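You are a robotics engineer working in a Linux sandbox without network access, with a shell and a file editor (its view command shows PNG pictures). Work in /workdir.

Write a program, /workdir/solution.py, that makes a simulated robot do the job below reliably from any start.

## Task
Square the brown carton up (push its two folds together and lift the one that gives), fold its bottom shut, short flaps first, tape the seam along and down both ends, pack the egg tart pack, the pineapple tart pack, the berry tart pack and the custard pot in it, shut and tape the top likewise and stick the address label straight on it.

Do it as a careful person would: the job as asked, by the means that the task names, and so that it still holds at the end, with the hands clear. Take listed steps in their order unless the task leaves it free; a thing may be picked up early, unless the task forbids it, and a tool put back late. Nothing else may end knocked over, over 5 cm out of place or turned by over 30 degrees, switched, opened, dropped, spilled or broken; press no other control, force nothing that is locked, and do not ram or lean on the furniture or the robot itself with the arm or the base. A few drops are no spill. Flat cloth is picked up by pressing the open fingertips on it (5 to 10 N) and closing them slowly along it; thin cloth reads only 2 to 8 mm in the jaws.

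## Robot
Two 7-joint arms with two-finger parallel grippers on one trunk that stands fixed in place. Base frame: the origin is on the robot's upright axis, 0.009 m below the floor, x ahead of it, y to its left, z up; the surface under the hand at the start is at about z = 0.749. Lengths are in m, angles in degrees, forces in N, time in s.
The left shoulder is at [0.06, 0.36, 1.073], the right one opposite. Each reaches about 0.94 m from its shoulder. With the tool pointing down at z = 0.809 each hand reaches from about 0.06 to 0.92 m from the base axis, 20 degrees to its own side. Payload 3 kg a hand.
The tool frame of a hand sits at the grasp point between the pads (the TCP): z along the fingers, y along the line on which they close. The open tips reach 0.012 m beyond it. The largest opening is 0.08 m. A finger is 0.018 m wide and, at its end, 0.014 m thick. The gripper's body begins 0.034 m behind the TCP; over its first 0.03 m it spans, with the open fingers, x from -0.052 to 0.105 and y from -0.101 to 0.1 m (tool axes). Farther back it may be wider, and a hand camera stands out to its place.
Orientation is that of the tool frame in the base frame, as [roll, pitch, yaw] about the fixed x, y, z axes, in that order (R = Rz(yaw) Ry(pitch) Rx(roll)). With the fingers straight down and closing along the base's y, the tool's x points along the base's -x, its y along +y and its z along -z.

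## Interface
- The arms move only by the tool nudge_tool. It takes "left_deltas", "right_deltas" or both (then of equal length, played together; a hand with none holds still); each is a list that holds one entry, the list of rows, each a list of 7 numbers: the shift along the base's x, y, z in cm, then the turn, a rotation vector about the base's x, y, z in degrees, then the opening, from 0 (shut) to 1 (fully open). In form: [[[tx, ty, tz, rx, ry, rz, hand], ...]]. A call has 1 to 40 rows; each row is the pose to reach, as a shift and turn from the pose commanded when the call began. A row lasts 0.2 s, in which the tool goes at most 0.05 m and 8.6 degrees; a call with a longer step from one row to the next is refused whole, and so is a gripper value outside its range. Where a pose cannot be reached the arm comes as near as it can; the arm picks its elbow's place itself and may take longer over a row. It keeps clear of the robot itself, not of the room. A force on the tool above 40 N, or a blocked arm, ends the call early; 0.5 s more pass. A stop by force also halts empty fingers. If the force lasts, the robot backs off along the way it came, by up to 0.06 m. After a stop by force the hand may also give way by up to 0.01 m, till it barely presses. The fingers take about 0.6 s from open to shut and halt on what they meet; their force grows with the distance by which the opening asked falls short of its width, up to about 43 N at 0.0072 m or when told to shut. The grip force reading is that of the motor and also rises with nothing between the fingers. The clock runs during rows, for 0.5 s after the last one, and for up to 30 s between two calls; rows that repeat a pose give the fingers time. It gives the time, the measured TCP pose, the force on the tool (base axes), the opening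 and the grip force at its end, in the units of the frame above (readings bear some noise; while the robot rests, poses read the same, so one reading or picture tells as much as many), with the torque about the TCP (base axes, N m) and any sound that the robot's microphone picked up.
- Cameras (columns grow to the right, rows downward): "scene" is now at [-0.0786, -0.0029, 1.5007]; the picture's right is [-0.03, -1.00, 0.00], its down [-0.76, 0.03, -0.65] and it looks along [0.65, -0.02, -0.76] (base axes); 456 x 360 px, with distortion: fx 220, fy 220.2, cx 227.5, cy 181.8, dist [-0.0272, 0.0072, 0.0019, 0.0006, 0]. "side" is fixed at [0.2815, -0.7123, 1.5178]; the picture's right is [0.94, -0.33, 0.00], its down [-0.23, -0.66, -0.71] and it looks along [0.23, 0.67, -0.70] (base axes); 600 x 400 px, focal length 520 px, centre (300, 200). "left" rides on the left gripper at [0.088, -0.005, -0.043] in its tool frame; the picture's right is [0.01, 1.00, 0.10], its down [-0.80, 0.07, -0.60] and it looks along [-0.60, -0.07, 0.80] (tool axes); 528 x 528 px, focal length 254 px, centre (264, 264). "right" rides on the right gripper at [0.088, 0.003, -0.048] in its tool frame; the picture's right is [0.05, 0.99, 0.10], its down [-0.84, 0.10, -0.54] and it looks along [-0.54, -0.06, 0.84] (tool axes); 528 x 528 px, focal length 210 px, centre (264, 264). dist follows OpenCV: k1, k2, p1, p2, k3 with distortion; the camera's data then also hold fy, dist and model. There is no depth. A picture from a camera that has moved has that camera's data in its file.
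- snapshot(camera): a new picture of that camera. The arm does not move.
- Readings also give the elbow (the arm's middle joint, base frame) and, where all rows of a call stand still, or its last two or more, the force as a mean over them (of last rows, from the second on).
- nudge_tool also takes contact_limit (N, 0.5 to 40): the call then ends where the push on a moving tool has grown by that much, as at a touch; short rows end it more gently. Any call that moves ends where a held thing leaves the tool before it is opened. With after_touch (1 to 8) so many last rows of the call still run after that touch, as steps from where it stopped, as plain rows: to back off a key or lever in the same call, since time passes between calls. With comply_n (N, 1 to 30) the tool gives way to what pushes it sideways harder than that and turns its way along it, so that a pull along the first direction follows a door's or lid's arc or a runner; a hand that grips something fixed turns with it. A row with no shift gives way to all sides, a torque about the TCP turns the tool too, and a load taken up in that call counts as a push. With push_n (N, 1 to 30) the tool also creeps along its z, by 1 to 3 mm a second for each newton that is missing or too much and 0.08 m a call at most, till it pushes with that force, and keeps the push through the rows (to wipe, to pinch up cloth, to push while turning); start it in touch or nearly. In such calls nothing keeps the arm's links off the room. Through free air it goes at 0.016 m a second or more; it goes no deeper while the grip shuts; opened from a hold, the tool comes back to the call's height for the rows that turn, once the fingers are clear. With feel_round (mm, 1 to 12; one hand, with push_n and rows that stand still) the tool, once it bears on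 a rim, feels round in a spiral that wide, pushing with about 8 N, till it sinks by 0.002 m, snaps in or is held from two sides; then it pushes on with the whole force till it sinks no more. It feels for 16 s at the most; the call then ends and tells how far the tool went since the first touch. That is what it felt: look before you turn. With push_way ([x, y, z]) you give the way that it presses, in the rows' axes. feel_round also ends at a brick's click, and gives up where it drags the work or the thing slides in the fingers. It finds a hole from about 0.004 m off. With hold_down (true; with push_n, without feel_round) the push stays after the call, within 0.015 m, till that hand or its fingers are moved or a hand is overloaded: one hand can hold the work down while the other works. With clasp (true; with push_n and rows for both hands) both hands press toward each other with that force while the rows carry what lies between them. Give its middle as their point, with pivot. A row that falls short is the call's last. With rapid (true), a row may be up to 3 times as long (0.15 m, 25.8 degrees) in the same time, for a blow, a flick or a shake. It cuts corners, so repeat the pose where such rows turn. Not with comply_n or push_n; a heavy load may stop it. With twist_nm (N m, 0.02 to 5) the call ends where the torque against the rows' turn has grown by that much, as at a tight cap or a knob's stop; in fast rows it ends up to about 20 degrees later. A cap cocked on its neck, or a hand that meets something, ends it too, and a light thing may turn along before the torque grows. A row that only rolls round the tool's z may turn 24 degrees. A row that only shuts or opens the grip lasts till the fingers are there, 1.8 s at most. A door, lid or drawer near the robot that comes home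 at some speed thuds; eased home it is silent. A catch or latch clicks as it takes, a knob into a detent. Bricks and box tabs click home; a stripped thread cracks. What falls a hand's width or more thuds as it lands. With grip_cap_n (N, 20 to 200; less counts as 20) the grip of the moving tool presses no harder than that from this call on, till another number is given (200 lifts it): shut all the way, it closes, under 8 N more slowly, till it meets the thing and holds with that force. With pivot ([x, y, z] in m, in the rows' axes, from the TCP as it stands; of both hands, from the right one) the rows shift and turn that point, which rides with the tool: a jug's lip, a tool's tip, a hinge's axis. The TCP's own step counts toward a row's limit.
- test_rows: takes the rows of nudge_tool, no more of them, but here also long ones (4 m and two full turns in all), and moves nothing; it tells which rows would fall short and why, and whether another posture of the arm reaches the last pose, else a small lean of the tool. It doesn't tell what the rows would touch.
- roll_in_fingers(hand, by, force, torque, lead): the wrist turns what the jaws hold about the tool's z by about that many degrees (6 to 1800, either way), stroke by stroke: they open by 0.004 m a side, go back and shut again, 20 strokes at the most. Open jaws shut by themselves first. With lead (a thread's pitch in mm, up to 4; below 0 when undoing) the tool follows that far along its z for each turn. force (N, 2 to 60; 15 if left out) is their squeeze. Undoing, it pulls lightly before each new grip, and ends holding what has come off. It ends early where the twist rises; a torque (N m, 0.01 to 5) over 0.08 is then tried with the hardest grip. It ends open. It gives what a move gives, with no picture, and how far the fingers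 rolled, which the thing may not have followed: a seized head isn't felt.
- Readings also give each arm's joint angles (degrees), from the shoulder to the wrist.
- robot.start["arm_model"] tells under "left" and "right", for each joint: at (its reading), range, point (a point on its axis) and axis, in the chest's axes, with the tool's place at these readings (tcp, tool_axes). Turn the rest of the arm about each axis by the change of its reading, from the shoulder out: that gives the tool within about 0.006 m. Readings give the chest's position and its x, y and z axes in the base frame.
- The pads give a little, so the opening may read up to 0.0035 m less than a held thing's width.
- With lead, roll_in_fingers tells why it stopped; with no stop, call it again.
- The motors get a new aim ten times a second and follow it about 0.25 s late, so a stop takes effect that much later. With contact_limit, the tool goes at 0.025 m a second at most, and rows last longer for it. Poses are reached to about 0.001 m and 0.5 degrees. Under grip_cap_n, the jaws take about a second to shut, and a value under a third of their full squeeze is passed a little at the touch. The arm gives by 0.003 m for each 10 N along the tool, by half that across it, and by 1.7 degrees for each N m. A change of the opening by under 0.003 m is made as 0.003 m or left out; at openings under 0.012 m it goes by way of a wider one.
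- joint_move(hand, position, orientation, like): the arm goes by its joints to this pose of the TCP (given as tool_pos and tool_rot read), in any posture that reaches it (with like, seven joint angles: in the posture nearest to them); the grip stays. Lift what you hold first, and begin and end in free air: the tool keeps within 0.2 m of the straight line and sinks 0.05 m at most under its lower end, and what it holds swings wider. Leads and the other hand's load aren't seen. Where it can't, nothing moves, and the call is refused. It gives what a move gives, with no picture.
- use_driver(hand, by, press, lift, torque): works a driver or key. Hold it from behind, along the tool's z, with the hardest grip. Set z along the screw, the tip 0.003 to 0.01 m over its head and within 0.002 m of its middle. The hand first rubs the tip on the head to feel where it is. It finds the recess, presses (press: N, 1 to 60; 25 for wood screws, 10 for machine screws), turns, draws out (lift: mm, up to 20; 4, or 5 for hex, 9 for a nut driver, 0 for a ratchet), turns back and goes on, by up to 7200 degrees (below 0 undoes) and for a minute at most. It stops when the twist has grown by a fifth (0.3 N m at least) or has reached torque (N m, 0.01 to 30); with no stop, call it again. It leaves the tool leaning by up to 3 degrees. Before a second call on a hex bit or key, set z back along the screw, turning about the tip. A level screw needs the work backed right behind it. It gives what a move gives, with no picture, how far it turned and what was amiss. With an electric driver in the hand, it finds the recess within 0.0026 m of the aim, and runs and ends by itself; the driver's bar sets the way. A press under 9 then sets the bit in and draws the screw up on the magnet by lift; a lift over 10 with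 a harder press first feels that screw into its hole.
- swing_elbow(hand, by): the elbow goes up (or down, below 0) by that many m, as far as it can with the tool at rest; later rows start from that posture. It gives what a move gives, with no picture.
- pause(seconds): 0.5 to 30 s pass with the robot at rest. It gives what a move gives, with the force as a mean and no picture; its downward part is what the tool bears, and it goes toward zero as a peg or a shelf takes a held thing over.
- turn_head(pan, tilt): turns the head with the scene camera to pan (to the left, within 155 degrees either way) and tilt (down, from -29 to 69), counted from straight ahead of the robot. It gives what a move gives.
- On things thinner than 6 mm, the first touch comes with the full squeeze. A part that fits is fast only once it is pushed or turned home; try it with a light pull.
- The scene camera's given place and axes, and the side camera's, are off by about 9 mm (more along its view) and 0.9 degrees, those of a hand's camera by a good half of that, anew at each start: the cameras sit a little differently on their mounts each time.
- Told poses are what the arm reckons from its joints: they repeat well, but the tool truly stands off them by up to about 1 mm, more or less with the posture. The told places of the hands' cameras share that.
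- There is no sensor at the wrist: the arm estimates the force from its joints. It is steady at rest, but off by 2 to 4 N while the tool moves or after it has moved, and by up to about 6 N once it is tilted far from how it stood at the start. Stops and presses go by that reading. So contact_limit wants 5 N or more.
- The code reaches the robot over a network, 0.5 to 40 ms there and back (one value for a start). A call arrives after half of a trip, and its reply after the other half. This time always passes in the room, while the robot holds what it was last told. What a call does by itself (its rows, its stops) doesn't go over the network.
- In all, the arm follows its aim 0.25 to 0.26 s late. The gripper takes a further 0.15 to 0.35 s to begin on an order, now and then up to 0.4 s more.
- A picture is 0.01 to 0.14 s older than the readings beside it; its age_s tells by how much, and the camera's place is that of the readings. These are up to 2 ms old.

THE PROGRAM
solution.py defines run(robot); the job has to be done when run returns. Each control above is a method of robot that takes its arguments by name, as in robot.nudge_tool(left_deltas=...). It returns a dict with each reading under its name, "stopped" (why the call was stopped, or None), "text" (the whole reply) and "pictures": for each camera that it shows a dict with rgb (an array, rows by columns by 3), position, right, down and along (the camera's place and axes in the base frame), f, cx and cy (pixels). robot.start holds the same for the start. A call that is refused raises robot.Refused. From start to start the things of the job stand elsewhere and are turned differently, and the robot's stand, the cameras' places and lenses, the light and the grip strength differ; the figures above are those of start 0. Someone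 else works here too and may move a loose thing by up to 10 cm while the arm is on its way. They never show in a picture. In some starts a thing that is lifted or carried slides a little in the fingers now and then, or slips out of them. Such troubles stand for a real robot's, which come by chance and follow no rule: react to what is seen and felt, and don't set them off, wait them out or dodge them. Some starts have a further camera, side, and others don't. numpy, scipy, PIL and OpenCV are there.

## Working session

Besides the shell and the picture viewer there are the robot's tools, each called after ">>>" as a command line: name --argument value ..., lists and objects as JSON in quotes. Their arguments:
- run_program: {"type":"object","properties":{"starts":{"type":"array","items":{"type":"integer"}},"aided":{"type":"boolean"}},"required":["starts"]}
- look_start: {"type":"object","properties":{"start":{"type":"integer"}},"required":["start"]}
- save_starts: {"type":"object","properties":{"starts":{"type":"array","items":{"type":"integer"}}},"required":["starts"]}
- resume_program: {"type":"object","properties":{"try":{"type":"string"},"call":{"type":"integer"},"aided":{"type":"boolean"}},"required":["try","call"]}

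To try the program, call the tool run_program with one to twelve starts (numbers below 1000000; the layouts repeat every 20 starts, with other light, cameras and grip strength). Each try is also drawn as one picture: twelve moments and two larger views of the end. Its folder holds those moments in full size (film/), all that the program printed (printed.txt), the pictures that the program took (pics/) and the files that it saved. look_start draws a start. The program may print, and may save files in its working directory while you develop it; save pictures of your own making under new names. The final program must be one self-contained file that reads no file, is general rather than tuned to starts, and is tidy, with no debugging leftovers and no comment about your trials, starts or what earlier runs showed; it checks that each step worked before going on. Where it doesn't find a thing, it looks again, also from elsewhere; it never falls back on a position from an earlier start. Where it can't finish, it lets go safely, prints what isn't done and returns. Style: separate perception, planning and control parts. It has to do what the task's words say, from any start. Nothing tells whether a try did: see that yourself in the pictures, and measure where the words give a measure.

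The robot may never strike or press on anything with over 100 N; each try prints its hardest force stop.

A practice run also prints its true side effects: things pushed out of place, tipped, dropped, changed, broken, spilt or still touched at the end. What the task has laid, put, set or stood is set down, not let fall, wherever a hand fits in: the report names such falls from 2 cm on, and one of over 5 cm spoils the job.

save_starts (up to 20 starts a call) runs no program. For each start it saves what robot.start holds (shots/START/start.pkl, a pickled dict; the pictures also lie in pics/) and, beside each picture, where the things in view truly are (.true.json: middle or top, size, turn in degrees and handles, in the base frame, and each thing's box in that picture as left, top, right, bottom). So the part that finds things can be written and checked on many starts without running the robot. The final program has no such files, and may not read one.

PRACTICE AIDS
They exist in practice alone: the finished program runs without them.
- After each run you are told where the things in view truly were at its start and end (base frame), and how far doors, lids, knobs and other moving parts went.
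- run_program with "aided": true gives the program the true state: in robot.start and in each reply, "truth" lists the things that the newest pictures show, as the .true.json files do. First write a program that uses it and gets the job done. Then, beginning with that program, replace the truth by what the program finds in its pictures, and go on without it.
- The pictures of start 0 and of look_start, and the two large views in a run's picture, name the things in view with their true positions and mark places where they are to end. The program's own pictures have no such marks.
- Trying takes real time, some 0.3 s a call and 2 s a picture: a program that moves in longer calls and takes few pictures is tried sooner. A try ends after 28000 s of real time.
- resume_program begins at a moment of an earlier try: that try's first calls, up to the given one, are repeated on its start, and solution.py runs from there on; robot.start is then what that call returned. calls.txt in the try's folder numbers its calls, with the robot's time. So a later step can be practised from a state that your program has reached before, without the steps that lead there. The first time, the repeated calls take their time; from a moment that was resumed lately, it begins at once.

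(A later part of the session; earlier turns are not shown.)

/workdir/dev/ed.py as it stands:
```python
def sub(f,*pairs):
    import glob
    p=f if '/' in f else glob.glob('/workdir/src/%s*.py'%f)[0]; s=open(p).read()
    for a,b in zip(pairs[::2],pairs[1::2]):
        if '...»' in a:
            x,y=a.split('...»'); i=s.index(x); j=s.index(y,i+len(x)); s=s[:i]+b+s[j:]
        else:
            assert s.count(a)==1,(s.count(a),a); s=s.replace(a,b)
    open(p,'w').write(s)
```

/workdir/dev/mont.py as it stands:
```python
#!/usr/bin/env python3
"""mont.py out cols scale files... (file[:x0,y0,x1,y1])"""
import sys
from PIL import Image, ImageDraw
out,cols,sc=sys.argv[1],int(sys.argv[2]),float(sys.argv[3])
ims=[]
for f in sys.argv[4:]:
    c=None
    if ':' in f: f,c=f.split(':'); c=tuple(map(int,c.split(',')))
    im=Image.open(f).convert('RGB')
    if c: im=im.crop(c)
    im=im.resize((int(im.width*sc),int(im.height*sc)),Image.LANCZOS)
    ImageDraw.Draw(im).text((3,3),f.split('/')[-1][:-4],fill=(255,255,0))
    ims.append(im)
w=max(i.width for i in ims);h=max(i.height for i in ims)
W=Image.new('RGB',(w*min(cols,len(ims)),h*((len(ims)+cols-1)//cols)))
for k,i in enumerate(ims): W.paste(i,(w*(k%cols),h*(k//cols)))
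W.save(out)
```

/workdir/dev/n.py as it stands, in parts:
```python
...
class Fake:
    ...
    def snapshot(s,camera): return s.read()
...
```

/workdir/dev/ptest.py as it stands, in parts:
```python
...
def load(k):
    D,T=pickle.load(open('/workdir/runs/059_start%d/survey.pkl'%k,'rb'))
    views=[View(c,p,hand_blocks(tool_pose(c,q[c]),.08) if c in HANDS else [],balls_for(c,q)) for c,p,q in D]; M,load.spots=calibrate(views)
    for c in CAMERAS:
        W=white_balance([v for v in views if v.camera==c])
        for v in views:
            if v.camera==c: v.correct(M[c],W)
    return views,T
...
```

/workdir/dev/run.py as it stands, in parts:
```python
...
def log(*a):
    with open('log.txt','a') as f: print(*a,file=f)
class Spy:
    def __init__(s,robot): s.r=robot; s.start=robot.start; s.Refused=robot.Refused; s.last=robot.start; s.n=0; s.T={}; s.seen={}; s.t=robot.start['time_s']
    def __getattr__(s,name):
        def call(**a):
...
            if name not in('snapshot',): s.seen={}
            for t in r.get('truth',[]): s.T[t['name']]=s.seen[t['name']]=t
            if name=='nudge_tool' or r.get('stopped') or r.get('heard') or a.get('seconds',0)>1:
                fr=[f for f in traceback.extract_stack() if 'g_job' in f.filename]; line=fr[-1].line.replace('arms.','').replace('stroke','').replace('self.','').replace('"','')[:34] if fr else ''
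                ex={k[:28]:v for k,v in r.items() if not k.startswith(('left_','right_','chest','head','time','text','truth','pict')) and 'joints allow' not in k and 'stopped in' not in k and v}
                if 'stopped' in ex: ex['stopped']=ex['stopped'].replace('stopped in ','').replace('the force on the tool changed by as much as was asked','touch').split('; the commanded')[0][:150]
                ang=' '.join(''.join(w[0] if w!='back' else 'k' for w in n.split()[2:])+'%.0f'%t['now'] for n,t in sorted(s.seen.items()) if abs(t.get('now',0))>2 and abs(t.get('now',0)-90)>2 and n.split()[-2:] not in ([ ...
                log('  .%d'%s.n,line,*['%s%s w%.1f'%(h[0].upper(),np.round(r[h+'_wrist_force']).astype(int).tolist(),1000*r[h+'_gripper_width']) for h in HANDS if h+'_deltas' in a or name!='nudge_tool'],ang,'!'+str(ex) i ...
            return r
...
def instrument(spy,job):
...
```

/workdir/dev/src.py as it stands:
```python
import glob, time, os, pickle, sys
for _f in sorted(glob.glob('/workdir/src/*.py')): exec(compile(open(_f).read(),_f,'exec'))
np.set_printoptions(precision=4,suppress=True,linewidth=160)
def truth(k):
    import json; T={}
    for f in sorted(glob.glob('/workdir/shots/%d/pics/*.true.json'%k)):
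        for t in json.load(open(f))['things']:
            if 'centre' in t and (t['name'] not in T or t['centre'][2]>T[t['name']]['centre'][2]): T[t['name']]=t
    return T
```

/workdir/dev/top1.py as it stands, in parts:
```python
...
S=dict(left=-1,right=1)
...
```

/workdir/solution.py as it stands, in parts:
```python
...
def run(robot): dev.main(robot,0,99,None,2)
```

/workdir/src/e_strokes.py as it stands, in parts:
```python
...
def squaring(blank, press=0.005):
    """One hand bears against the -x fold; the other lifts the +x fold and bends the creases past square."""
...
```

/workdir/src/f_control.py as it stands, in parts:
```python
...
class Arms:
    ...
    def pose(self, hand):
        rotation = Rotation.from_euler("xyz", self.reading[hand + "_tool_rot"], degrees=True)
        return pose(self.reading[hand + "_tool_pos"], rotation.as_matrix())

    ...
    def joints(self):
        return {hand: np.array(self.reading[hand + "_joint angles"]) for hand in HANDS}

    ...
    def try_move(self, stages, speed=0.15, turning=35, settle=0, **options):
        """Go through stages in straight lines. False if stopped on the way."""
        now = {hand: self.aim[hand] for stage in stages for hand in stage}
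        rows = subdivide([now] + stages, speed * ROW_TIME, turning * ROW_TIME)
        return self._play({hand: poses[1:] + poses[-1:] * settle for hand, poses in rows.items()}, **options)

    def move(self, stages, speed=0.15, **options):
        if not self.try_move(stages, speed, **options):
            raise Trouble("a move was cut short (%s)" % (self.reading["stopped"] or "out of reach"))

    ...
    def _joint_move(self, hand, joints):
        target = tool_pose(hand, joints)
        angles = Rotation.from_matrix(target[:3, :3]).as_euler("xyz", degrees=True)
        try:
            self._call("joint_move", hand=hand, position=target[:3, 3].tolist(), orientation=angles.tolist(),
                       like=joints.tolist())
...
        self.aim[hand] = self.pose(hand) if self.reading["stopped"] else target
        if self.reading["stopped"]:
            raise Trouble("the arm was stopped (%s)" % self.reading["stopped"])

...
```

```bash
cd /workdir/dev; python3 - <<'E'
from ed import sub
sub('f_','        except self.robot.Refused as refusal:...»        self.aim[hand] = self.pose(hand) if','''        except self.robot.Refused:
            if abs(joints - self.joints()[hand]).max() < 20:
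                return self.move([{hand: target}])
            self._joint_move(hand, (joints + self.joints()[hand]) / 2)
            return self._joint_move(hand, joints)
''')
sub('/workdir/dev/run.py',"            s.n+=1; r=getattr(s.r,name)(**a); s.t=r.get('time_s',s.t)\n","""            try: r=getattr(s.r,name)(**a)
            except s.Refused as e: log('  ! refused',name,str(e)[:60],*([a['hand'],s.last[a['hand']+'_joint angles'],np.round(a['like'])] if 'like' in a else [])); raise
            s.n+=1; s.t=r.get('time_s',s.t); s.last={**s.last,**r}
""","s.n=0; s.T={}","s.last=robot.start; s.n=0; s.T={}")
E
cd ..; dev/go 0 99
```

```text
(no output)
```

>>> run_program --starts '[10,13,16]' --aided true

```text
start 10: the program ran to its end; ended at 132 s after 96 calls; force stops 1, the hardest at 47 N; side effects: order carton hangs over the edge; picture: runs/062_start10/film.png
truly, at the start (base frame, m): brown carton middle [0.531, -0.017, 0.748], turned -105.0 degrees; egg tart pack middle [0.666, 0.257, 0.762], turned 154.0 degrees; brown carton inside top [0.488, -0.006, 0.83], turned -105.0 degrees; pineapple tart pack middle [0.426, 0.195, 0.762], turned -87.0 degrees; berry tart pack middle [0.527, 0.19, 0.762], turned -81.0 degrees; custard pot middle [0.723, 0.111, 0.774], turned -118.0 degrees; address label middle [0.895, -0.305, 0.821], turned -103.0 degrees; brown carton left bottom flap middle [0.457, 0.044, 0.755], turned to 0.0 degrees (shut 90.0, open 0.0); brown carton left wall middle [0.541, 0.022, 0.755], turned to 2.0 degrees (shut 90.0, open 0.0); brown carton back wall middle [0.491, -0.172, 0.757], turned to 178.0 degrees (shut 90.0, open 0.0); brown carton right wall middle [0.481, -0.211, 0.751], turned to 2.0 degrees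 (shut 90.0, open 0.0); brown carton back top flap middle [0.579, -0.195, 0.757], turned to 0.0 degrees (shut 90.0, open 0.0); brown carton back bottom flap middle [0.403, -0.149, 0.757], turned to 0.0 degrees (shut 90.0, open 0.0); brown carton right top flap middle [0.565, -0.233, 0.751], turned to -0.0 degrees (shut 90.0, open 0.0); brown carton front bottom flap middle [0.443, 0.006, 0.748], turned to 0.0 degrees (shut 90.0, open 0.0); brown carton right bottom flap middle [0.396, -0.188, 0.751], turned to -0.0 degrees (shut 90.0, open 0.0)
truly, at the end (base frame, m): brown carton middle [0.391, 0.041, 0.767], turned -71.0 degrees; egg tart pack middle [0.666, 0.257, 0.762], turned 154.0 degrees; brown carton inside top [0.353, 0.014, 0.848], turned -71.0 degrees; pineapple tart pack middle [0.426, 0.198, 0.762], turned -87.0 degrees; berry tart pack middle [0.53, 0.22, 0.762], turned -81.0 degrees; custard pot middle [0.723, 0.111, 0.774], turned -118.0 degrees; address label middle [0.895, -0.305, 0.821], turned -103.0 degrees; brown carton left top flap middle [0.461, 0.106, 0.8], turned to -0.3 degrees (shut 90.0, open 0.0); brown carton left wall middle [0.378, 0.078, 0.8], turned to 16.6 degrees (shut 90.0, open 0.0); brown carton front top flap middle [0.478, 0.07, 0.768], turned to 1.1 degrees (shut 90.0, open 0.0); red tape gun middle [0.622, -0.355, 0.775], turned 32.0 degrees; brown carton back top flap middle [0.529, -0.081, 0.791], turned to 0.2 degrees (shut 90.0, open 0.0); brown carton left bottom flap middle [0.296, 0.049, 0.8], turned to 0.1 degrees (shut 90.0, open 0.0); brown carton back wall middle [0.442, -0.11, 0.791], turned to 163.5 degrees (shut 90.0, open 0.0); brown carton back bottom flap middle [0.356, -0.14, 0.791], turned to 0.0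 degrees (shut 90.0, open 0.0); brown carton right wall middle [0.455, -0.147, 0.758], turned to 16.6 degrees (shut 90.0, open 0.0)
truly, parts that move: brown carton left bottom flap turns from 90 (shut) to 0 (open) degrees: 0 at the start, 0 to 0.1 on the way, 0.1 at the end; brown carton left wall turns from 90 (shut) to 0 (open) degrees: 2 at the start, 2 to 44.2 on the way, 16.6 at the end; brown carton back wall turns from 90 (shut) to 0 (open) degrees: 178 at the start, 135.8 to 178 on the way, 163.5 at the end; brown carton right wall turns from 90 (shut) to 0 (open) degrees: 2 at the start, 2 to 44.2 on the way, 16.6 at the end; brown carton back top flap turns from 90 (shut) to 0 (open) degrees: 0 at the start, 0 to 0.2 on the way, 0.2 at the end; brown carton back bottom flap turns from 90 (shut) to 0 (open) degrees: 0 at the start, 0 to 0 on the way, 0 at the end; brown carton right top flap turns from 90 (shut) to 0 (open) degrees: -0 at the start, -0 to 0.8 on the way, 0.8 at the end; brown carton front bottom flap turns from 90 (shut) to 0 (open) degrees: 0 at the start, 0 to 0 on the way, -0 at the end
Trouble: a move was cut short (stopped in row 12 (right hand): the force on the tool passed its limit at 47 N (the readings are from after the stop); the commanded pose is now the measured one).
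gave up at 1 square the carton up

start 13: the program ran to its end; ended at 413 s after 266 calls; force stops 0; side effects: none; picture: runs/062_start13/film.png
truly, at the start (base frame, m): brown carton middle [0.565, -0.08, 0.734], turned -86.0 degrees; egg tart pack middle [0.68, 0.177, 0.751], turned 88.0 degrees; brown carton inside top [0.52, -0.083, 0.816], turned -86.0 degrees; pineapple tart pack middle [0.499, 0.171, 0.751], turned -86.0 degrees; berry tart pack middle [0.597, 0.141, 0.751], turned 96.0 degrees; custard pot middle [0.831, 0.117, 0.76], turned -62.0 degrees; address label middle [0.874, -0.419, 0.807], turned -91.0 degrees; red tape gun middle [0.624, -0.454, 0.761], turned 12.0 degrees; folded white t-shirt middle [0.649, 0.407, 0.781], turned -91.0 degrees; brown carton back wall middle [0.576, -0.239, 0.744], turned to 178.0 degrees (shut 90.0, open 0.0); brown carton back top flap middle [0.667, -0.233, 0.744], turned to 0.0 degrees (shut 90.0, open 0.0); folded white t-shirt middle [0.661, 0.414, 0.761], turned -90.0 degrees; brown carton back bottom flap middle [0.485, -0.246, 0.744], turned to 0.0 degrees (shut 90.0, open 0.0); folded white t-shirt middle [0.657, 0.405, 0.741], turned -93.0 degrees; brown carton front top flap middle [0.656, -0.073, 0.734], turned to 0.0 degrees (shut 90.0, open 0.0); label feeder middle [0.9, -0.42, 0.77], turned -91.0 degrees
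truly, at the end (base frame, m): brown carton middle [0.466, -0.138, 0.864], turned -62.0 degrees; egg tart pack middle [0.68, 0.177, 0.751], turned 88.0 degrees; brown carton inside top [0.538, -0.1, 0.908], turned -62.0 degrees; pineapple tart pack middle [0.499, 0.171, 0.751], turned -86.0 degrees; berry tart pack middle [0.597, 0.141, 0.751], turned 96.0 degrees; custard pot middle [0.831, 0.117, 0.76], turned -62.0 degrees; address label middle [0.874, -0.419, 0.807], turned -91.0 degrees; brown carton left bottom flap middle [0.5, -0.03, 0.911], turned to 90.0 degrees (shut 90.0, open 0.0); brown carton left wall middle [0.482, 0.006, 0.864], turned to 88.7 degrees (shut 90.0, open 0.0); brown carton front bottom flap middle [0.502, -0.119, 0.914], turned to 90.3 degrees (shut 90.0, open 0.0); brown carton back bottom flap middle [0.576, -0.084, 0.914], turned to 90.2 degrees (shut 90.0, open 0.0); brown carton back wall middle [0.612, -0.065, 0.864], turned to 91.3 degrees (shut 90.0, open 0.0); brown carton right bottom flap middle [0.577, -0.173, 0.91], turned to 90.1 degrees (shut 90.0, open 0.0); brown carton left top flap middle [0.482, 0.006, 0.776], turned to -0.0 degrees (shut 90.0, open 0.0); brown carton right wall middle [0.596, -0.209, 0.864], turned to 88.7 degrees (shut 90.0, open 0.0); brown carton front top flap middle [0.466, -0.138, 0.772], turned to 1.0 degrees (shut 90.0, open 0.0)
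truly, parts that move: brown carton back wall turns from 90 (shut) to 0 (open) degrees: 178 at the start, 45 to 178 on the way, 91.3 at the end; brown carton back top flap turns from 90 (shut) to 0 (open) degrees: 0 at the start, 0 to 1 on the way, 0.6 at the end; brown carton back bottom flap turns from 90 (shut) to 0 (open) degrees: 0 at the start, 0 to 90.3 on the way, 90.2 at the end; brown carton front top flap turns from 90 (shut) to 0 (open) degrees: 0 at the start, 0 to 1.1 on the way, 1 at the end; brown carton front bottom flap turns from 90 (shut) to 0 (open) degrees: 0 at the start, 0 to 90.3 on the way, 90.3 at the end; brown carton left wall turns from 90 (shut) to 0 (open) degrees: 2 at the start, 2 to 135 on the way, 88.7 at the end; brown carton left top flap turns from 90 (shut) to 0 (open) degrees: 0 at the start, 0 to 0 on the way, -0 at the end; brown carton left bottom flap turns from 90 (shut) to 0 (open) degrees: 0 at the start, 0 to 143.9 on the way, 90 at the end
Trouble: the tape gun is not to be seen.
gave up at 7 lay the gun down after taping the bottom

start 16: the program ran to its end; ended at 183 s after 118 calls; force stops 1, the hardest at 46 N; side effects: none; picture: runs/062_start16/film.png
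truly, at the start (base frame, m): brown carton middle [0.473, -0.025, 0.738], turned -85.0 degrees; egg tart pack middle [0.32, 0.179, 0.755], turned 76.0 degrees; brown carton inside top [0.428, -0.029, 0.82], turned -85.0 degrees; pineapple tart pack middle [0.437, 0.175, 0.755], turned -5.0 degrees; berry tart pack middle [0.695, -0.012, 0.755], turned 99.0 degrees; custard pot middle [0.549, 0.128, 0.763], turned 94.0 degrees; address label middle [0.735, -0.339, 0.812], turned -105.0 degrees; brown carton back top flap middle [0.578, -0.176, 0.748], turned to 0.0 degrees (shut 90.0, open 0.0); label feeder middle [0.76, -0.346, 0.774], turned -105.0 degrees; brown carton back wall middle [0.487, -0.184, 0.748], turned to 178.0 degrees (shut 90.0, open 0.0); brown carton right wall middle [0.491, -0.224, 0.741], turned to 2.0 degrees (shut 90.0, open 0.0); red tape gun middle [0.487, -0.379, 0.766], turned 17.0 degrees; folded white t-shirt middle [0.473, 0.45, 0.786], turned -88.0 degrees; brown carton left top flap middle [0.556, 0.023, 0.745], turned to 0.0 degrees (shut 90.0, open 0.0); brown carton front top flap middle [0.564, -0.017, 0.738], turned to 0.0 degrees (shut 90.0, open 0.0); brown carton left wall middle [0.469, 0.015, 0.745], turned to 2.0 degrees (shut 90.0, open 0.0)
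truly, at the end (base frame, m): brown carton middle [0.378, 0.0, 0.756], turned -69.0 degrees; egg tart pack middle [0.32, 0.179, 0.755], turned 76.0 degrees; brown carton inside top [0.341, -0.028, 0.837], turned -69.0 degrees; pineapple tart pack middle [0.437, 0.177, 0.755], turned -4.0 degrees; berry tart pack middle [0.695, -0.012, 0.755], turned 99.0 degrees; custard pot middle [0.589, 0.181, 0.763], turned 94.0 degrees; address label middle [0.735, -0.339, 0.812], turned -105.0 degrees; brown carton left top flap middle [0.446, 0.067, 0.783], turned to -1.0 degrees (shut 90.0, open 0.0); brown carton left wall middle [0.364, 0.036, 0.783], turned to 11.8 degrees (shut 90.0, open 0.0); brown carton front top flap middle [0.463, 0.032, 0.757], turned to 1.3 degrees (shut 90.0, open 0.0); red tape gun middle [0.57, -0.44, 0.766], turned 15.0 degrees; brown carton back wall middle [0.435, -0.15, 0.769], turned to 168.2 degrees (shut 90.0, open 0.0); brown carton back bottom flap middle [0.35, -0.183, 0.769], turned to -0.4 degrees (shut 90.0, open 0.0); brown carton left bottom flap middle [0.282, 0.004, 0.783], turned to -0.4 degrees (shut 90.0, open 0.0); brown carton right wall middle [0.449, -0.186, 0.743], turned to 11.8 degrees (shut 90.0, open 0.0); brown carton right bottom flap middle [0.367, -0.217, 0.743], turned to 1.2 degrees (shut 90.0, open 0.0)
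truly, parts that move: brown carton back top flap turns from 90 (shut) to 0 (open) degrees: 0 at the start, -0.4 to 0 on the way, -0.4 at the end; brown carton back wall turns from 90 (shut) to 0 (open) degrees: 178 at the start, 119 to 178 on the way, 168.2 at the end; brown carton right wall turns from 90 (shut) to 0 (open) degrees: 2 at the start, 2 to 61 on the way, 11.8 at the end; brown carton left top flap turns from 90 (shut) to 0 (open) degrees: 0 at the start, -1 to 0 on the way, -1 at the end; brown carton front top flap turns from 90 (shut) to 0 (open) degrees: 0 at the start, 0 to 1.3 on the way, 1.3 at the end; brown carton left wall turns from 90 (shut) to 0 (open) degrees: 2 at the start, 2 to 61 on the way, 11.8 at the end; brown carton right bottom flap turns from 90 (shut) to 0 (open) degrees: -0 at the start, -0 to 1.2 on the way, 1.2 at the end; brown carton back bottom flap turns from 90 (shut) to 0 (open) degrees: 0 at the start, -0.4 to 1.1 on the way, -0.4 at the end
Trouble: a move was cut short (stopped in row 11 (right hand): the force on the tool passed its limit at 46 N (the readings are from after the stop); the commanded pose is now the measured one).
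gave up at 1 square the carton up
```

```bash
cd /workdir; for s in 10 13 16; do echo "### $s"; grep "^==\|!!\|! " runs/062_start$s/log.txt | cut -c1-200; done
```

```text
### 10
== 0 find the things @0 t0 (0s)
== 1 square the carton up @43 t52 (72s)
!! Trouble: a move was cut short (stopped in row 12 (right hand): the force on the tool passed its limit at 47 N (the readings are from after the stop); the commanded pose is now the measured one).
 see#79 flat cart lrs 0.09 moved 0 err 88.3,67.4,-33.6 ! FAILED
 see#79 flat cart lrs 0.27 0.23 0.26 moved 0 err 88.3,67.4,-33.6 ! FAILED
  ! refused joint_move it found no way there; nothing moved right [21.5, -24.3, -3.8, 149.4, -2.0, 54.9, -43.6] [ 31. -43.  -1. 154.  -0.  69.   1.]
  ! refused joint_move it found no way there; nothing moved right [25.7, -33.6, -1.5, 151.7, -0.8, 61.7, -21.5] [ 31. -43.  -1. 154.  -0.  69.   1.]
  ! refused joint_move it found no way there; nothing moved right [27.9, -38.2, -0.5, 152.6, -0.2, 65.5, -10.4] [ 31. -43.  -1. 154.  -0.  69.   1.]
 see#87 flat cart lrs 0.19 moved 0 err 88.3,67.4,-33.6 ! FAILED
 see#87 flat cart lrs 0.37 0.30 0.07 moved 0 err 88.3,67.4,-33.6 ! FAILED
 see#93 flat cart lrs 0.09 moved 0 err 88.3,67.4,-33.6 ! FAILED
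 see#93 flat cart lrs 0.31 0.29 0.17 moved 0 err 88.3,67.4,-33.6 ! FAILED
!!! gave up the flat carton is not to be seen
### 13
== 0 find the things @0 t0 (0s)
== 1 square the carton up @43 t52 (67s)
 still#67 flat cart 0.68 off 7 err 0.5,-0.4,0.5 ! NO
== 2 bring the carton between the arms @95 t149 (205s)
== 3 turn the carton bottom up @117 t174 (243s)
== 4 fold the short flaps at the bottom @144 t216 (306s)
== 5 fold the long flaps at the bottom @160 t244 (345s)
== 6 tape the bottom @180 t278 (385s)
== 7 lay the gun down after taping the bottom @220 t354 (542s)
 see#234 tape gun r 0.09 moved 0 err -49.9,0.2,-1.7 ! FAILED
 see#240 tape gun rs 0.25 moved 0 err -49.9,0.2,-1.7 ! FAILED
 see#240 tape gun rs 0.44 0.41 0.28 moved 0 err -49.9,0.2,-1.7 ! FAILED
 see#244 tape gun rs 0.41 moved 0 err -49.9,0.2,-1.7 ! FAILED
 see#244 tape gun rs 0.47 0.46 0.00 moved 0 err -49.9,0.2,-1.7 ! FAILED
 see#248 tape gun rs 0.37 moved 0 err -49.9,0.2,-1.7 ! FAILED
 see#248 tape gun rs 0.44 0.28 0.14 moved 0 err -49.9,0.2,-1.7 ! FAILED
!! Trouble: the tape gun is not to be seen.
 see#254 tape gun lrs 0.14 moved 0 err -49.9,0.2,-1.7 ! FAILED
 see#258 tape gun rs 0.26 moved 0 err -49.9,0.2,-1.7 ! FAILED
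 see#258 tape gun rs 0.41 0.42 0.28 moved 0 err -49.9,0.2,-1.7 ! FAILED
 see#262 tape gun rs 0.42 moved 0 err -49.9,0.2,-1.7 ! FAILED
 see#262 tape gun rs 0.46 0.47 0.00 moved 0 err -49.9,0.2,-1.7 ! FAILED
 see#266 tape gun rs 0.34 moved 0 err -49.9,0.2,-1.7 ! FAILED
 see#266 tape gun rs 0.42 0.38 0.26 moved 0 err -49.9,0.2,-1.7 ! FAILED
!!! gave up the tape gun is not to be seen
### 16
== 0 find the things @0 t0 (0s)
== 1 square the carton up @43 t52 (89s)
 still#63 tape gun 0.54 off 1 err 0.3,-0.2,-0.3 ! NO
!! Trouble: a move was cut short (stopped in row 11 (right hand): the force on the tool passed its limit at 46 N (the readings are from after the stop); the commanded pose is now the measured one).
 see#106 flat cart lrs 0.45 moved 0 err 55.6,56.9,-15.3 ! FAILED
 see#106 flat cart lrs 0.43 0.45 0.38 moved 0 err 55.6,56.9,-15.3 ! FAILED
 see#112 flat cart lrs 0.37 moved 0 err 55.6,56.9,-15.3 ! FAILED
 see#112 flat cart lrs 0.49 0.22 0.15 moved 0 err 55.6,56.9,-15.3 ! FAILED
 see#118 flat cart lrs 0.51 moved 0 err 55.6,56.9,-15.3 ! FAILED
 see#118 flat cart lrs 0.53 0.53 0.22 moved 0 err 55.6,56.9,-15.3 ! FAILED
!!! gave up the flat carton is not to be seen
```

```bash
cd /workdir && grep -B6 -A1 "Trouble" runs/062_start10/log.txt | cut -c1-150; grep -B6 -A1 "Trouble" runs/062_start16/log.txt | cut -c1-150; sed -n '/^== 3/,/FAILED/p' runs/062_start13/log.txt | cut -c1-170; ls runs/062_start10/film; python3 dev/mont.py v/a.png 4 0.75 runs/062_start10/pics/07[7-9]_*.png runs/062_start13/pics/234_right.png
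```

```text
  .59 grip(openings) L[1, 0, 1] w49.7 R[0, 1, 0] w50.0  
 still#67 flat cart 0.67 off 5 err 2.0,-0.2,0.4 
  .68 move([near][:-1]) L[2, 0, 2] w49.7 R[1, 0, 0] w50.0  
  .69 move([near][-1:], 0.04, settle=2) L[2, 0, 2] w49.7 R[1, 0, 0] w50.0  
  .70 move([lift], 0.025, settle=2) L[5, 13, 4] w50.0 R[-2, -13, -2] w50.0 lw20 
  .71 move([raise], 0.05, settle=2) L[3, 6, 4] w50.0 R[2, -4, -3] w50.0 lw44 !{'stopped': 'row 12 (right hand): the force on the tool passed its limit
!! Trouble: a move was cut short (stopped in row 12 (right hand): the force on the tool passed its limit at 47 N (the readings are from after the stop
  .72 withdraw(hand) R[1, -2, -3] w50.0 lw42 !{'stops so far': '1, the hardest at 47 N'}
  .87 grip(openings) L[0, -2, -1] w49.6 R[1, 0, -2] w50.0  
 still#94 flat cart 0.69 off 4 err 1.5,-0.4,0.7 
  .95 move([near][:-1]) L[0, 0, -2] w49.6 R[0, 0, 1] w50.0  
  .96 move([near][-1:], 0.04, settle=2) L[0, 1, -1] w49.6 R[1, 0, 1] w50.0  
  .97 move([lift], 0.025, settle=2) L[-4, 12, 2] w50.0 R[1, -13, -1] w50.0 lw20 
  .98 move([raise], 0.05, settle=2) L[-1, 2, 0] w50.0 R[0, -5, 1] w50.0 lw41 !{'stopped': 'row 11 (right hand): the force on the tool passed its limit
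!! Trouble: a move was cut short (stopped in row 11 (right hand): the force on the tool passed its limit at 46 N (the readings are from after the stop
  .99 withdraw(hand) R[0, -1, -1] w50.0 lw40 !{'stops so far': '1, the hardest at 46 N'}
== 3 turn the carton bottom up @117 t174 (243s)
  .118 grip(openings) L[0, 1, 0] w40.0 R[1, 0, 0] w39.6  
 still#126 carton 0.91 off 1 err 0.0,-0.3,0.3 
  .127 move([near], 0.08, settle=2) L[0, 1, 0] w40.0 R[0, 0, -1] w39.6  
  .128 move([squeeze], 0.03, settle=2) L[-3, 6, 1] w40.0 R[3, -3, 0] w39.6  
  .129 move([squeeze], 0.03, settle=2) L[-4, 9, 2] w40.0 R[4, -6, 2] w39.6  
  .130 move([squeeze], 0.03, settle=2) L[-6, 11, 3] w40.0 R[6, -8, 2] w39.6  
  .131 move([squeeze], 0.03, settle=2) L[-8, 14, 4] w40.0 R[8, -10, 2] w39.6  
  .132 move([carry], 0.1, turning=25) L[-7, 13, 0] w40.0 R[8, -11, 2] w39.6  
  .133 move([lower], 0.04) L[-8, 15, 3] w40.0 R[8, -10, 3] w39.6  
  .134 move([leave], 0.08) L[-1, 0, 0] w40.0 R[2, 2, -1] w39.6  
  .140 eyes.locate(expected, PLACE + meas L[0, -1, 0] w79.9 R[1, 1, -1] w79.6  
 see#144 carton lrs 0.84 moved 3 err 1.0,0.6,0.2 
== 4 fold the short flaps at the bottom @144 t216 (306s)
 still#150 carton 0.83 off 1 err 1.0,0.6,0.2 
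  .151 move([near], 0.1) L[0, 0, 0] w79.9 R[1, 0, -1] w79.6  
  .152 move([bend], 0.045) L[2, -1, 5] w79.9 R[-1, 3, 4] w79.9 lbf143 rbf147 
  .153 wait(7) L[2, -1, 5] w79.9 R[-1, 4, 4] w79.9 lbf144 rbf147 
  .154 move([leave], 0.07) L[-1, 0, 1] w79.9 R[1, 1, 0] w79.6 lbf86 
 see#160 carton lrs 0.80 moved 1 err 0.7,0.1,0.0 
== 5 fold the long flaps at the bottom @160 t244 (345s)
  .161 grip(openings) L[-1, 1, 1] w0.0 R[0, -1, 0] w0.0 lbf86 
 still#168 carton 0.64 off 1 err 0.7,0.1,0.0 
  .169 move([half], 0.06) L[4, 3, 3] w0.0 R[-3, -1, 5] w0.0 kbf37 fbf37 lbf87 
  .170 move([bend], 0.04) L[-3, -1, 4] w0.0 R[0, 5, 8] w0.0  
  .171 wait(6) L[-3, -1, 4] w0.0 R[0, 4, 7] w0.0  
  .172 move([leave], 0.08) L[0, 0, -1] w0.0 R[0, 0, 1] w0.0 kbf52 fbf52 
  .176 eyes.locate(expected, PLACE + meas L[0, 1, 0] w79.9 R[1, -1, 0] w79.9 kbf52 fbf52 
 see#180 carton lrs 0.85 moved 5 err 0.9,-0.5,-0.0 bottom+y=52.3 bottom-y=52.1 
== 6 tape the bottom @180 t278 (385s)
  .181 grip(openings) R[1, -1, 0] w50.0 kbf52 fbf52 
 still#185 tape gun 0.64 off 0 err -0.1,-0.5,-0.7 
  .186 move([near], 0.12) R[-1, -1, 0] w50.0 kbf52 fbf52 
  .187 expect(not touch(*[down], limit=10 R[0, 2, 2] w50.0 kbf52 fbf52 
  .188 grip({hand: 0}, grip_cap_n=20) R[-2, 0, 3] w22.0 kbf52 fbf52 
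  .189 move([leave], 0.1) R[-1, 0, -4] w22.0 kbf52 fbf52 
  .190 grip(openings) L[1, 1, 0] w68.0 kbf52 fbf52 
 reach cost 0.61
 still#199 carton 0.79 off 1 err 0.9,-0.5,-0.0 
  .200 move([hold], 0.05) L[-1, 1, 12] w67.0 R[0, 2, -5] w22.0  
  .201 move([near], 0.1) R[1, 2, -5] w22.0  
  .202 move(stages, speed) R[3, -1, -3] w22.3  !{'heard': 'rip, rip'}
  .203 move(stages, speed) R[2, -1, 7] w25.6  !{'heard': 'rip'}
  .204 move([make way], 0.2) L[0, 0, 0] w68.0  
  .205 move(stages, speed) R[-1, 1, 2] w22.7  !{'heard': 'rip, rip, rip, rip, rip'}
  .206 move([come back], 0.2) L[0, 0, 0] w19.8  
  .207 move([hold again], 0.04) L[-3, 3, 12] w19.8  
  .208 move(stages, speed) R[1, 1, 2] w27.0  !{'heard': 'rip'}
  .209 move(stages, speed) R[0, 4, 3] w32.4  
  .210 move(stages, speed) R[1, 0, 6] w33.5  
  .211 move(stages, speed) R[-1, 2, 7] w34.6  
  .212 move(stages, speed) R[1, 1, 8] w35.3  
  .213 move(stages, speed) R[1, 3, 7] w36.4  
  .214 move([leave], 0.1) L[0, 0, 0] w19.8 R[1, 2, 0] w30.2  
  .217 eyes.locate(expected, PLACE + meas L[0, 1, 1] w79.9  
 see#220 carton ls 0.70 moved 3 err 2.6,-0.3,-0.3 
== 7 lay the gun down after taping the bottom @220 t354 (542s)
  .225 reach(whole()) L[0, 0, 0] w79.9 R[-1, 1, -4] w25.2  !{'heard': 'snap'}
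  .229 move([near], 0.1) R[0, 0, 0] w22.0  
  .230 touch(*[down]) R[-1, 1, -2] w22.0  !{'stopped': 'row 4 (right hand): touch'}
  .231 grip({hand: opening}) R[2, 0, -1] w50.0  
  .232 move([leave]) R[0, 0, 0] w50.0  
 see#234 tape gun r 0.09 moved 0 err -49.9,0.2,-1.7 ! FAILED
00_0s.png
01_5s.png
02_18s.png
03_31s.png
04_45s.png
05_71s.png
06_88s.png
07_99s.png
08_113s.png
09_125s.png
10_131s.png
11_132s.pngTraceback (most recent call last):
  File "/workdir/dev/mont.py", line 10, in <module>
    im=Image.open(f).convert('RGB')
       ~~~~~~~~~~^^^
    fp = builtins.open(filename, "rb")
FileNotFoundError: [Errno 2] No such file or directory: 'runs/062_start13/pics/234_right.png'
```

View /workdir/v/a.png

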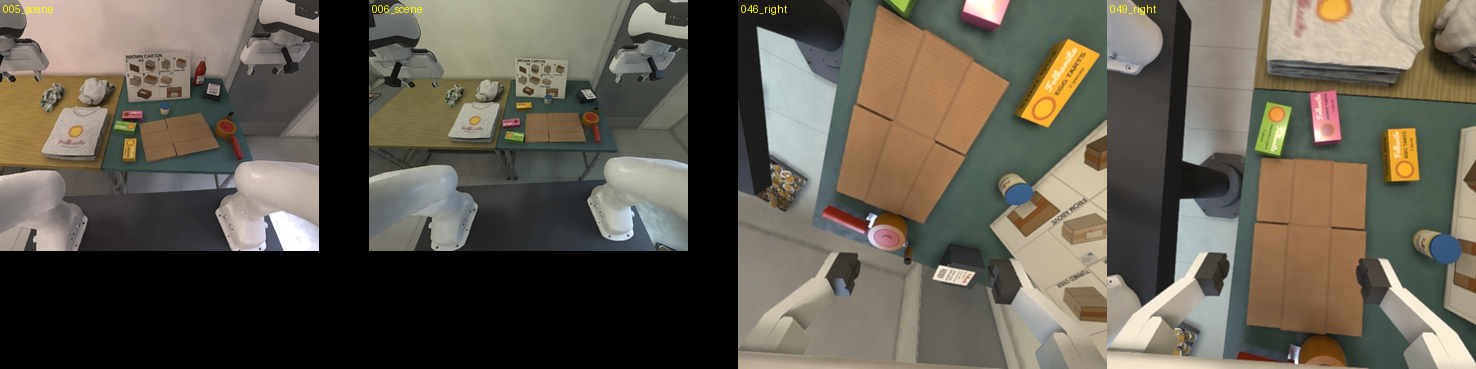

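```bash
cd /workdir && rm v/a.png; ls runs/062_start13/pics | grep png | tail -32 | head -16 | tr '\n' ' '; ls runs/062_start16/film runs/062_start13/film | tr '\n' ' '; sed -n 68,73p runs/062_start10/calls.txt; sed -n 96,100p runs/062_start16/calls.txt; python3 dev/mont.py v/a.png 3 1 runs/062_start10/film/0[67]_*.png runs/062_start16/film/07_*
```

```text
175_scene.png 184_left.png 185_right.png 186_scene.png 192_left.png 193_right.png 194_scene.png 205_left.png 206_right.png 207_scene.png 212_right.png 225_left.png 226_right.png 227_scene.png 249_left.png 250_scene.png runs/062_start13/film: 00_0s.png 01_31s.png 02_68s.png 03_101s.png 04_137s.png 05_166s.png 06_211s.png 07_245s.png 08_328s.png 09_395s.png 10_405s.png 11_413s.png  runs/062_start16/film: 00_0s.png 01_6s.png 02_25s.png 03_38s.png 04_52s.png 05_96s.png 06_107s.png 07_125s.png 08_141s.png 09_153s.png 10_176s.png 11_183s.png 68 100.4 s nudge_tool
69 102.0 s nudge_tool
70 106.9 s nudge_tool
71 109.7 s nudge_tool
72 111.4 s nudge_tool
73 113.0 s joint_move
96 155.4 s nudge_tool
97 160.3 s nudge_tool
98 162.9 s nudge_tool
99 164.6 s nudge_tool
100 166.0 s joint_move
```

View /workdir/v/a.png

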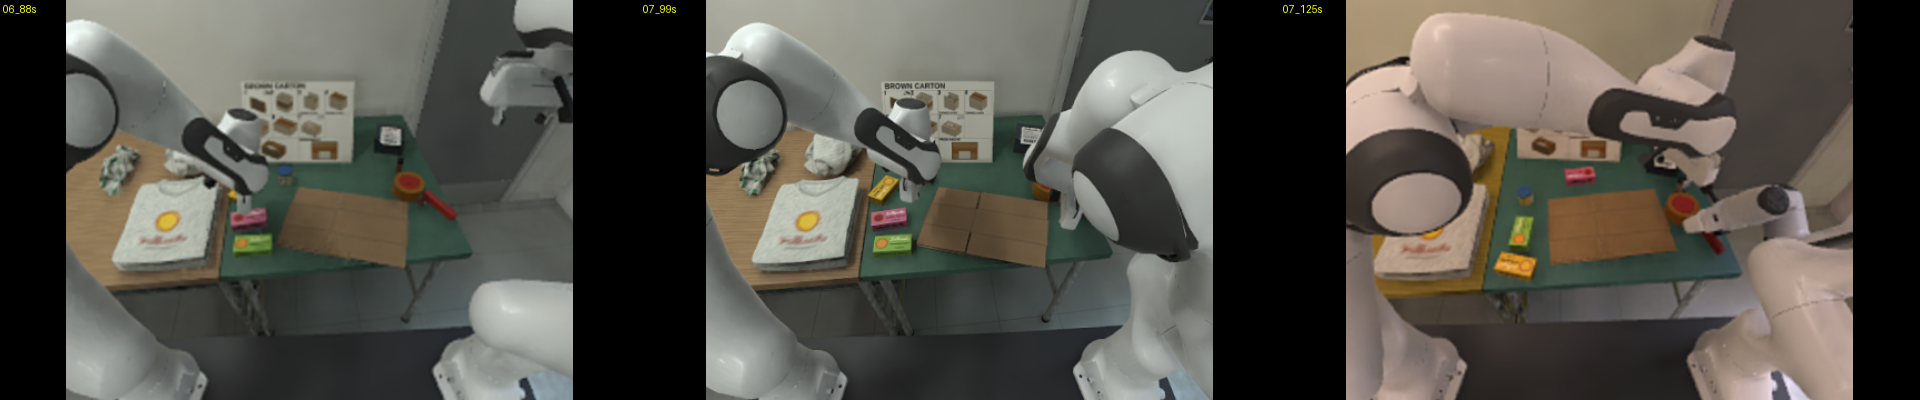

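```bash
cd /workdir && cat >> dev/run.py <<'E'
def exp(robot,state,i,n=0):
    """experiment from any moment, with the job saved before step i"""
    spy=Spy(robot); job,_,spy.T=pickle.load(open('/workdir/runs/%s/state_%02d.pkl'%(state,i),'rb')); spy.n=n
    job.arms.__init__(spy,job.world); instrument(spy,job); k=[0]
    def snap(*cams):
        for c in cams or ['scene']: cv2.imwrite('x%02d_%s.png'%(k[0],c),spy.snapshot(camera=c)['pictures'][c]['rgb'][...,::-1])
        k[0]+=1
    def tr(*names): log('    T',*[(n[-9:],t.get('centre'),t.get('yaw'),t.get('tilt'),t.get('now')) for n in names for t in [spy.seen.get(n,{})]])
    return job,job.arms,job.world,snap,tr
E
cat > solution.py <<'E'
import sys; sys.path.insert(0,'/workdir/dev')
from run import *
def run(robot):
    job,A,W,snap,tr=exp(robot,'062_start10',1,69); S=squaring(W.carton); log(list(robot.start['pictures']))
    for i,st in enumerate(S['lift']+S['raise'][:3]):
        ok=A.try_move([st],.025,settle=2); snap('left','right'); tr('brown carton','brown carton right wall')
        if not ok: break
E
sed -n '/def tape/,$p' dev/top1.py | head -40; tail -32 runs/055_start4/log.txt | cut -c1-150
```

```text
60 t 554.0 (3) FL [ 4.2 -1.2  5.8] FR [-0.1 -1.9  6. ] ktf=57.8 ftf=56.1 ltf=87.8 rtf=87.9 ([0.572, -0.032, 0.794], -61.0, 90)
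75 t 555.1 (6) FL [ 0.2 -1.3  9.8] FR [ 0.6 -1.   8.8] ktf=69.6 ftf=70.1 ([0.572, -0.032, 0.794], -61.0, 90)
85 t 556.1 (8) FL [-1.3 -2.5 10.2] FR [1.2 0.4 8.8] ktf=78.5 ftf=79.2 ([0.572, -0.032, 0.794], -61.0, 90)
92 t 557.1 (11) FL [-0.7 -1.1 10. ] FR [ 3.8 -0.3  9.1] ktf=85.1 ftf=86.5 ([0.572, -0.032, 0.794], -61.0, 90)
97 t 558.0 (13) FL [-0.4 -1.5 11. ] FR [1.7 0.2 8.3]  ([0.572, -0.032, 0.794], -61.0, 90)
held t 564.6 (26) FL [-0.7 -1.5 10.9] FR [1.6 0.1 8.2]  ([0.572, -0.032, 0.794], -61.0, 90)
free t 571.9 (35) FL [-1.3  0.6  3.4] FR [ 0.4 -2.  -1.1]  ([0.572, -0.032, 0.794], -61.0, 90)
   plan 0.25 {'r': [74, -49, -89, 161, -108, 38, -107]} 0.0s
   plan 0.27 {'l': [-48, 9, 87, 146, -1, 13, -23]} 0.0s
gable t 592.6 (68) FL [-1.6  1.1 12.2] FR [ 0.7 -1.2 -4.7]  ([0.572, -0.032, 0.794], -61.0, 90)
   plan 0.45 {'r': [-89, 69, 108, 142, -114, 37, 49]} 0.2s
   ! {'heard': 'rip'}
(0.1365, -0.048, 80, 4) t 605.8 (113) FL [-1.7  0.8 12.4] FR [ 2.6 -5.5 -2.8]  ([0.572, -0.032, 0.794], -61.0, 90)
   ! {'heard': 'rip'}
(0.1365, -0.006, 80, 7) t 607.8 (119) FL [-1.5  0.9 12.2] FR [ 3.3 -3.7 -2.8]  ([0.572, -0.032, 0.794], -61.0, 90)
   ! {'heard': 'rip, rip'}
(0.07, 0.011, 85) t 610.7 (129) FL [-0.6  0.9 10.8] FR [ 1.8 -2.8  5.4]  ([0.572, -0.032, 0.794], -61.0, 90)
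   ! {'heard': 'rip, rip, rip, rip'}
top t 620.4 (156) FL [-1.2  0.5  4.3] FR [ 1.1 -0.8  3. ]  ([0.572, -0.032, 0.794], -61.0, 90)
   ! {'heard': 'rip, rip'}
(np.float64(-0.1355), np.float64(-0.005999999999999998), 36, -3) t 626.2 (175) FL [-2.4  0.7  9.5] FR [-0.4  0.8 -1.7]  ([0.573, -0.033, 0.794], -61.0
(-0.134, -0.05, 36, -3) t 628.4 (181) FL [-2.4  1.   9.6] FR [ 1.4  0.4 -3.6]  ([0.573, -0.033, 0.794], -61.0, 90)
46 t 629.7 (186) FL [-2.6  1.8 10.1] FR [-0.6 -1.9 -3.7]  ([0.573, -0.033, 0.794], -61.0, 90)
52 t 630.8 (189) FL [-2.7  1.8 10.3] FR [ 0.1 -0.7 -2. ]  ([0.573, -0.033, 0.794], -61.0, 90)
   ! {'heard': 'snap'}
56 t 631.9 (193) FL [-2.2  0.8  9.2] FR [ 0.1 -1.7 -3.5]  ([0.573, -0.033, 0.794], -61.0, 90)
   ! {'right hand out of reach, appro': 'row 10 (row 10: the arm would meet the other arm; short by 0.009 m and 0.0 degrees)'}
!! a move was cut short (out of reach)
```

>>> resume_program --try "062_start10" --call 69 --aided true

```text
start 10: the program ran to its end; ended at 118 s after 24 calls; force stops 1, the hardest at 45 N; side effects: order carton right is still touched; order carton left is still touched; picture: runs/063_start10/film.png
truly, at the start (base frame, m): brown carton middle [0.531, -0.017, 0.748], turned -105.0 degrees; egg tart pack middle [0.666, 0.257, 0.762], turned 154.0 degrees; brown carton inside top [0.488, -0.006, 0.83], turned -105.0 degrees; pineapple tart pack middle [0.426, 0.195, 0.762], turned -87.0 degrees; berry tart pack middle [0.527, 0.19, 0.762], turned -81.0 degrees; custard pot middle [0.723, 0.111, 0.774], turned -118.0 degrees; address label middle [0.895, -0.305, 0.821], turned -103.0 degrees; brown carton left bottom flap middle [0.457, 0.044, 0.755], turned to 0.0 degrees (shut 90.0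, open 0.0); brown carton left wall middle [0.541, 0.022, 0.755], turned to 2.0 degrees (shut 90.0, open 0.0); brown carton back wall middle [0.491, -0.172, 0.757], turned to 178.0 degrees (shut 90.0, open 0.0); brown carton right wall middle [0.481, -0.211, 0.751], turned to 2.0 degrees (shut 90.0, open 0.0); brown carton back top flap middle [0.579, -0.195, 0.757], turned to 0.0 degrees (shut 90.0, open 0.0); brown carton back bottom flap middle [0.403, -0.149, 0.757], turned to 0.0 degrees (shut 90.0, open 0.0); brown carton right top flap middle [0.565, -0.233, 0.751], turned to -0.0 degrees (shut 90.0, open 0.0); brown carton front bottom flap middle [0.443, 0.006, 0.748], turned to 0.0 degrees (shut 90.0, open 0.0); brown carton right bottom flap middle [0.396, -0.188, 0.751], turned to -0.0 degrees (shut 90.0, open 0.0)
truly, at the end (base frame, m): brown carton middle [0.545, 0.027, 0.825], turned -105.0 degrees; egg tart pack middle [0.666, 0.257, 0.762], turned 154.0 degrees; brown carton inside top [0.488, -0.012, 0.888], turned -105.0 degrees; pineapple tart pack middle [0.426, 0.195, 0.762], turned -87.0 degrees; berry tart pack middle [0.53, 0.22, 0.762], turned -81.0 degrees; custard pot middle [0.723, 0.111, 0.774], turned -118.0 degrees; address label middle [0.895, -0.305, 0.821], turned -103.0 degrees; brown carton left wall middle [0.548, 0.038, 0.912], turned to 44.6 degrees (shut 90.0, open 0.0); brown carton right wall middle [0.5, -0.141, 0.755], turned to 44.6 degrees (shut 90.0, open 0.0); brown carton left bottom flap middle [0.463, 0.061, 0.911], turned to 0.0 degrees (shut 90.0, open 0.0); brown carton left top flap middle [0.632, 0.016, 0.912], turned to 0.0 degrees (shut 90.0, open 0.0); brown carton right bottom flap middle [0.416, -0.118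, 0.755], turned to 0.0 degrees (shut 90.0, open 0.0); brown carton right top flap middle [0.585, -0.163, 0.755], turned to 0.3 degrees (shut 90.0, open 0.0); brown carton back wall middle [0.503, -0.129, 0.842], turned to 135.4 degrees (shut 90.0, open 0.0); brown carton back bottom flap middle [0.415, -0.106, 0.842], turned to 0.0 degrees (shut 90.0, open 0.0); brown carton back top flap middle [0.591, -0.153, 0.842], turned to 0.0 degrees (shut 90.0, open 0.0)
truly, parts that move: brown carton left bottom flap turns from 90 (shut) to 0 (open) degrees: 0 at the start, 0 to 0 on the way, 0 at the end; brown carton left wall turns from 90 (shut) to 0 (open) degrees: 2 at the start, 2 to 44.6 on the way, 44.6 at the end; brown carton back wall turns from 90 (shut) to 0 (open) degrees: 178 at the start, 135.4 to 178 on the way, 135.4 at the end; brown carton right wall turns from 90 (shut) to 0 (open) degrees: 2 at the start, 2 to 44.6 on the way, 44.6 at the end; brown carton back top flap turns from 90 (shut) to 0 (open) degrees: 0 at the start, 0 to 0 on the way, 0 at the end; brown carton back bottom flap turns from 90 (shut) to 0 (open) degrees: 0 at the start, 0 to 0 on the way, 0 at the end; brown carton right top flap turns from 90 (shut) to 0 (open) degrees: -0 at the start, -0 to 0.3 on the way, 0.3 at the end; brown carton front bottom flap turns from 90 (shut) to 0 (open) degrees: 0 at the start, 0 to 0 on the way, 0 at the end
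```

```bash
cd /workdir && cut -c1-170 runs/063_start10/log.txt; python3 dev/mont.py v/a.png 4 0.7 runs/063_start10/x0[2456]_left.png runs/063_start10/x0[2456]_right.png
```

```text
[]
  .70  L[5, 16, 1] w50.0 R[-2, -16, 0] w50.0  
    T ('wn carton', [0.531, -0.018, 0.748], -105.0, 0, None) ('ight wall', [0.48, -0.212, 0.751], None, None, 2.0)
  .73  L[4, 16, 3] w50.0 R[-3, -17, -1] w50.0 lw6 
    T ('wn carton', [0.531, -0.017, 0.757], -105.0, 5, None) ('ight wall', [0.48, -0.211, 0.75], None, None, 6.0)
  .76  L[4, 19, 3] w50.0 R[-3, -18, -2] w50.0 lw10 
    T ('wn carton', [0.531, -0.015, 0.766], -105.0, 9, None) ('ight wall', [0.481, -0.208, 0.75], None, None, 10.2)
  .79  L[6, 14, 4] w50.0 R[-2, -15, -2] w50.0 lw14 
    T ('wn carton', [0.532, -0.013, 0.773], -105.0, 12, None) ('ight wall', [0.482, -0.205, 0.75], None, None, 13.6)
  .82  L[3, 13, 5] w50.0 R[-2, -13, -2] w50.0 lw20 
    T ('wn carton', [0.534, -0.007, 0.786], -105.0, 19, None) ('ight wall', [0.485, -0.195, 0.75], None, None, 20.1)
  .85  L[5, 15, 7] w50.0 R[-4, -16, -2] w50.0 lw30 
    T ('wn carton', [0.538, 0.005, 0.804], -105.0, 28, None) ('ight wall', [0.49, -0.176, 0.751], None, None, 30.0)
  .88  L[9, 23, 16] w50.0 R[-5, -28, -1] w50.0 lw41 
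    T ('wn carton', [0.542, 0.019, 0.819], -105.0, 36, None) ('ight wall', [0.497, -0.153, 0.754], None, None, 40.7)
  .91  L[3, 3, 4] w50.0 R[1, -3, -2] w50.0 lw44 !{'stopped': 'row 6 (right hand): the force on the tool passed its limit at 45 N (the readings are from after the stop)', 
    T ('wn carton', [0.545, 0.027, 0.825], -105.0, 40, None) ('ight wall', [0.5, -0.141, 0.755], None, None, 44.6)
```

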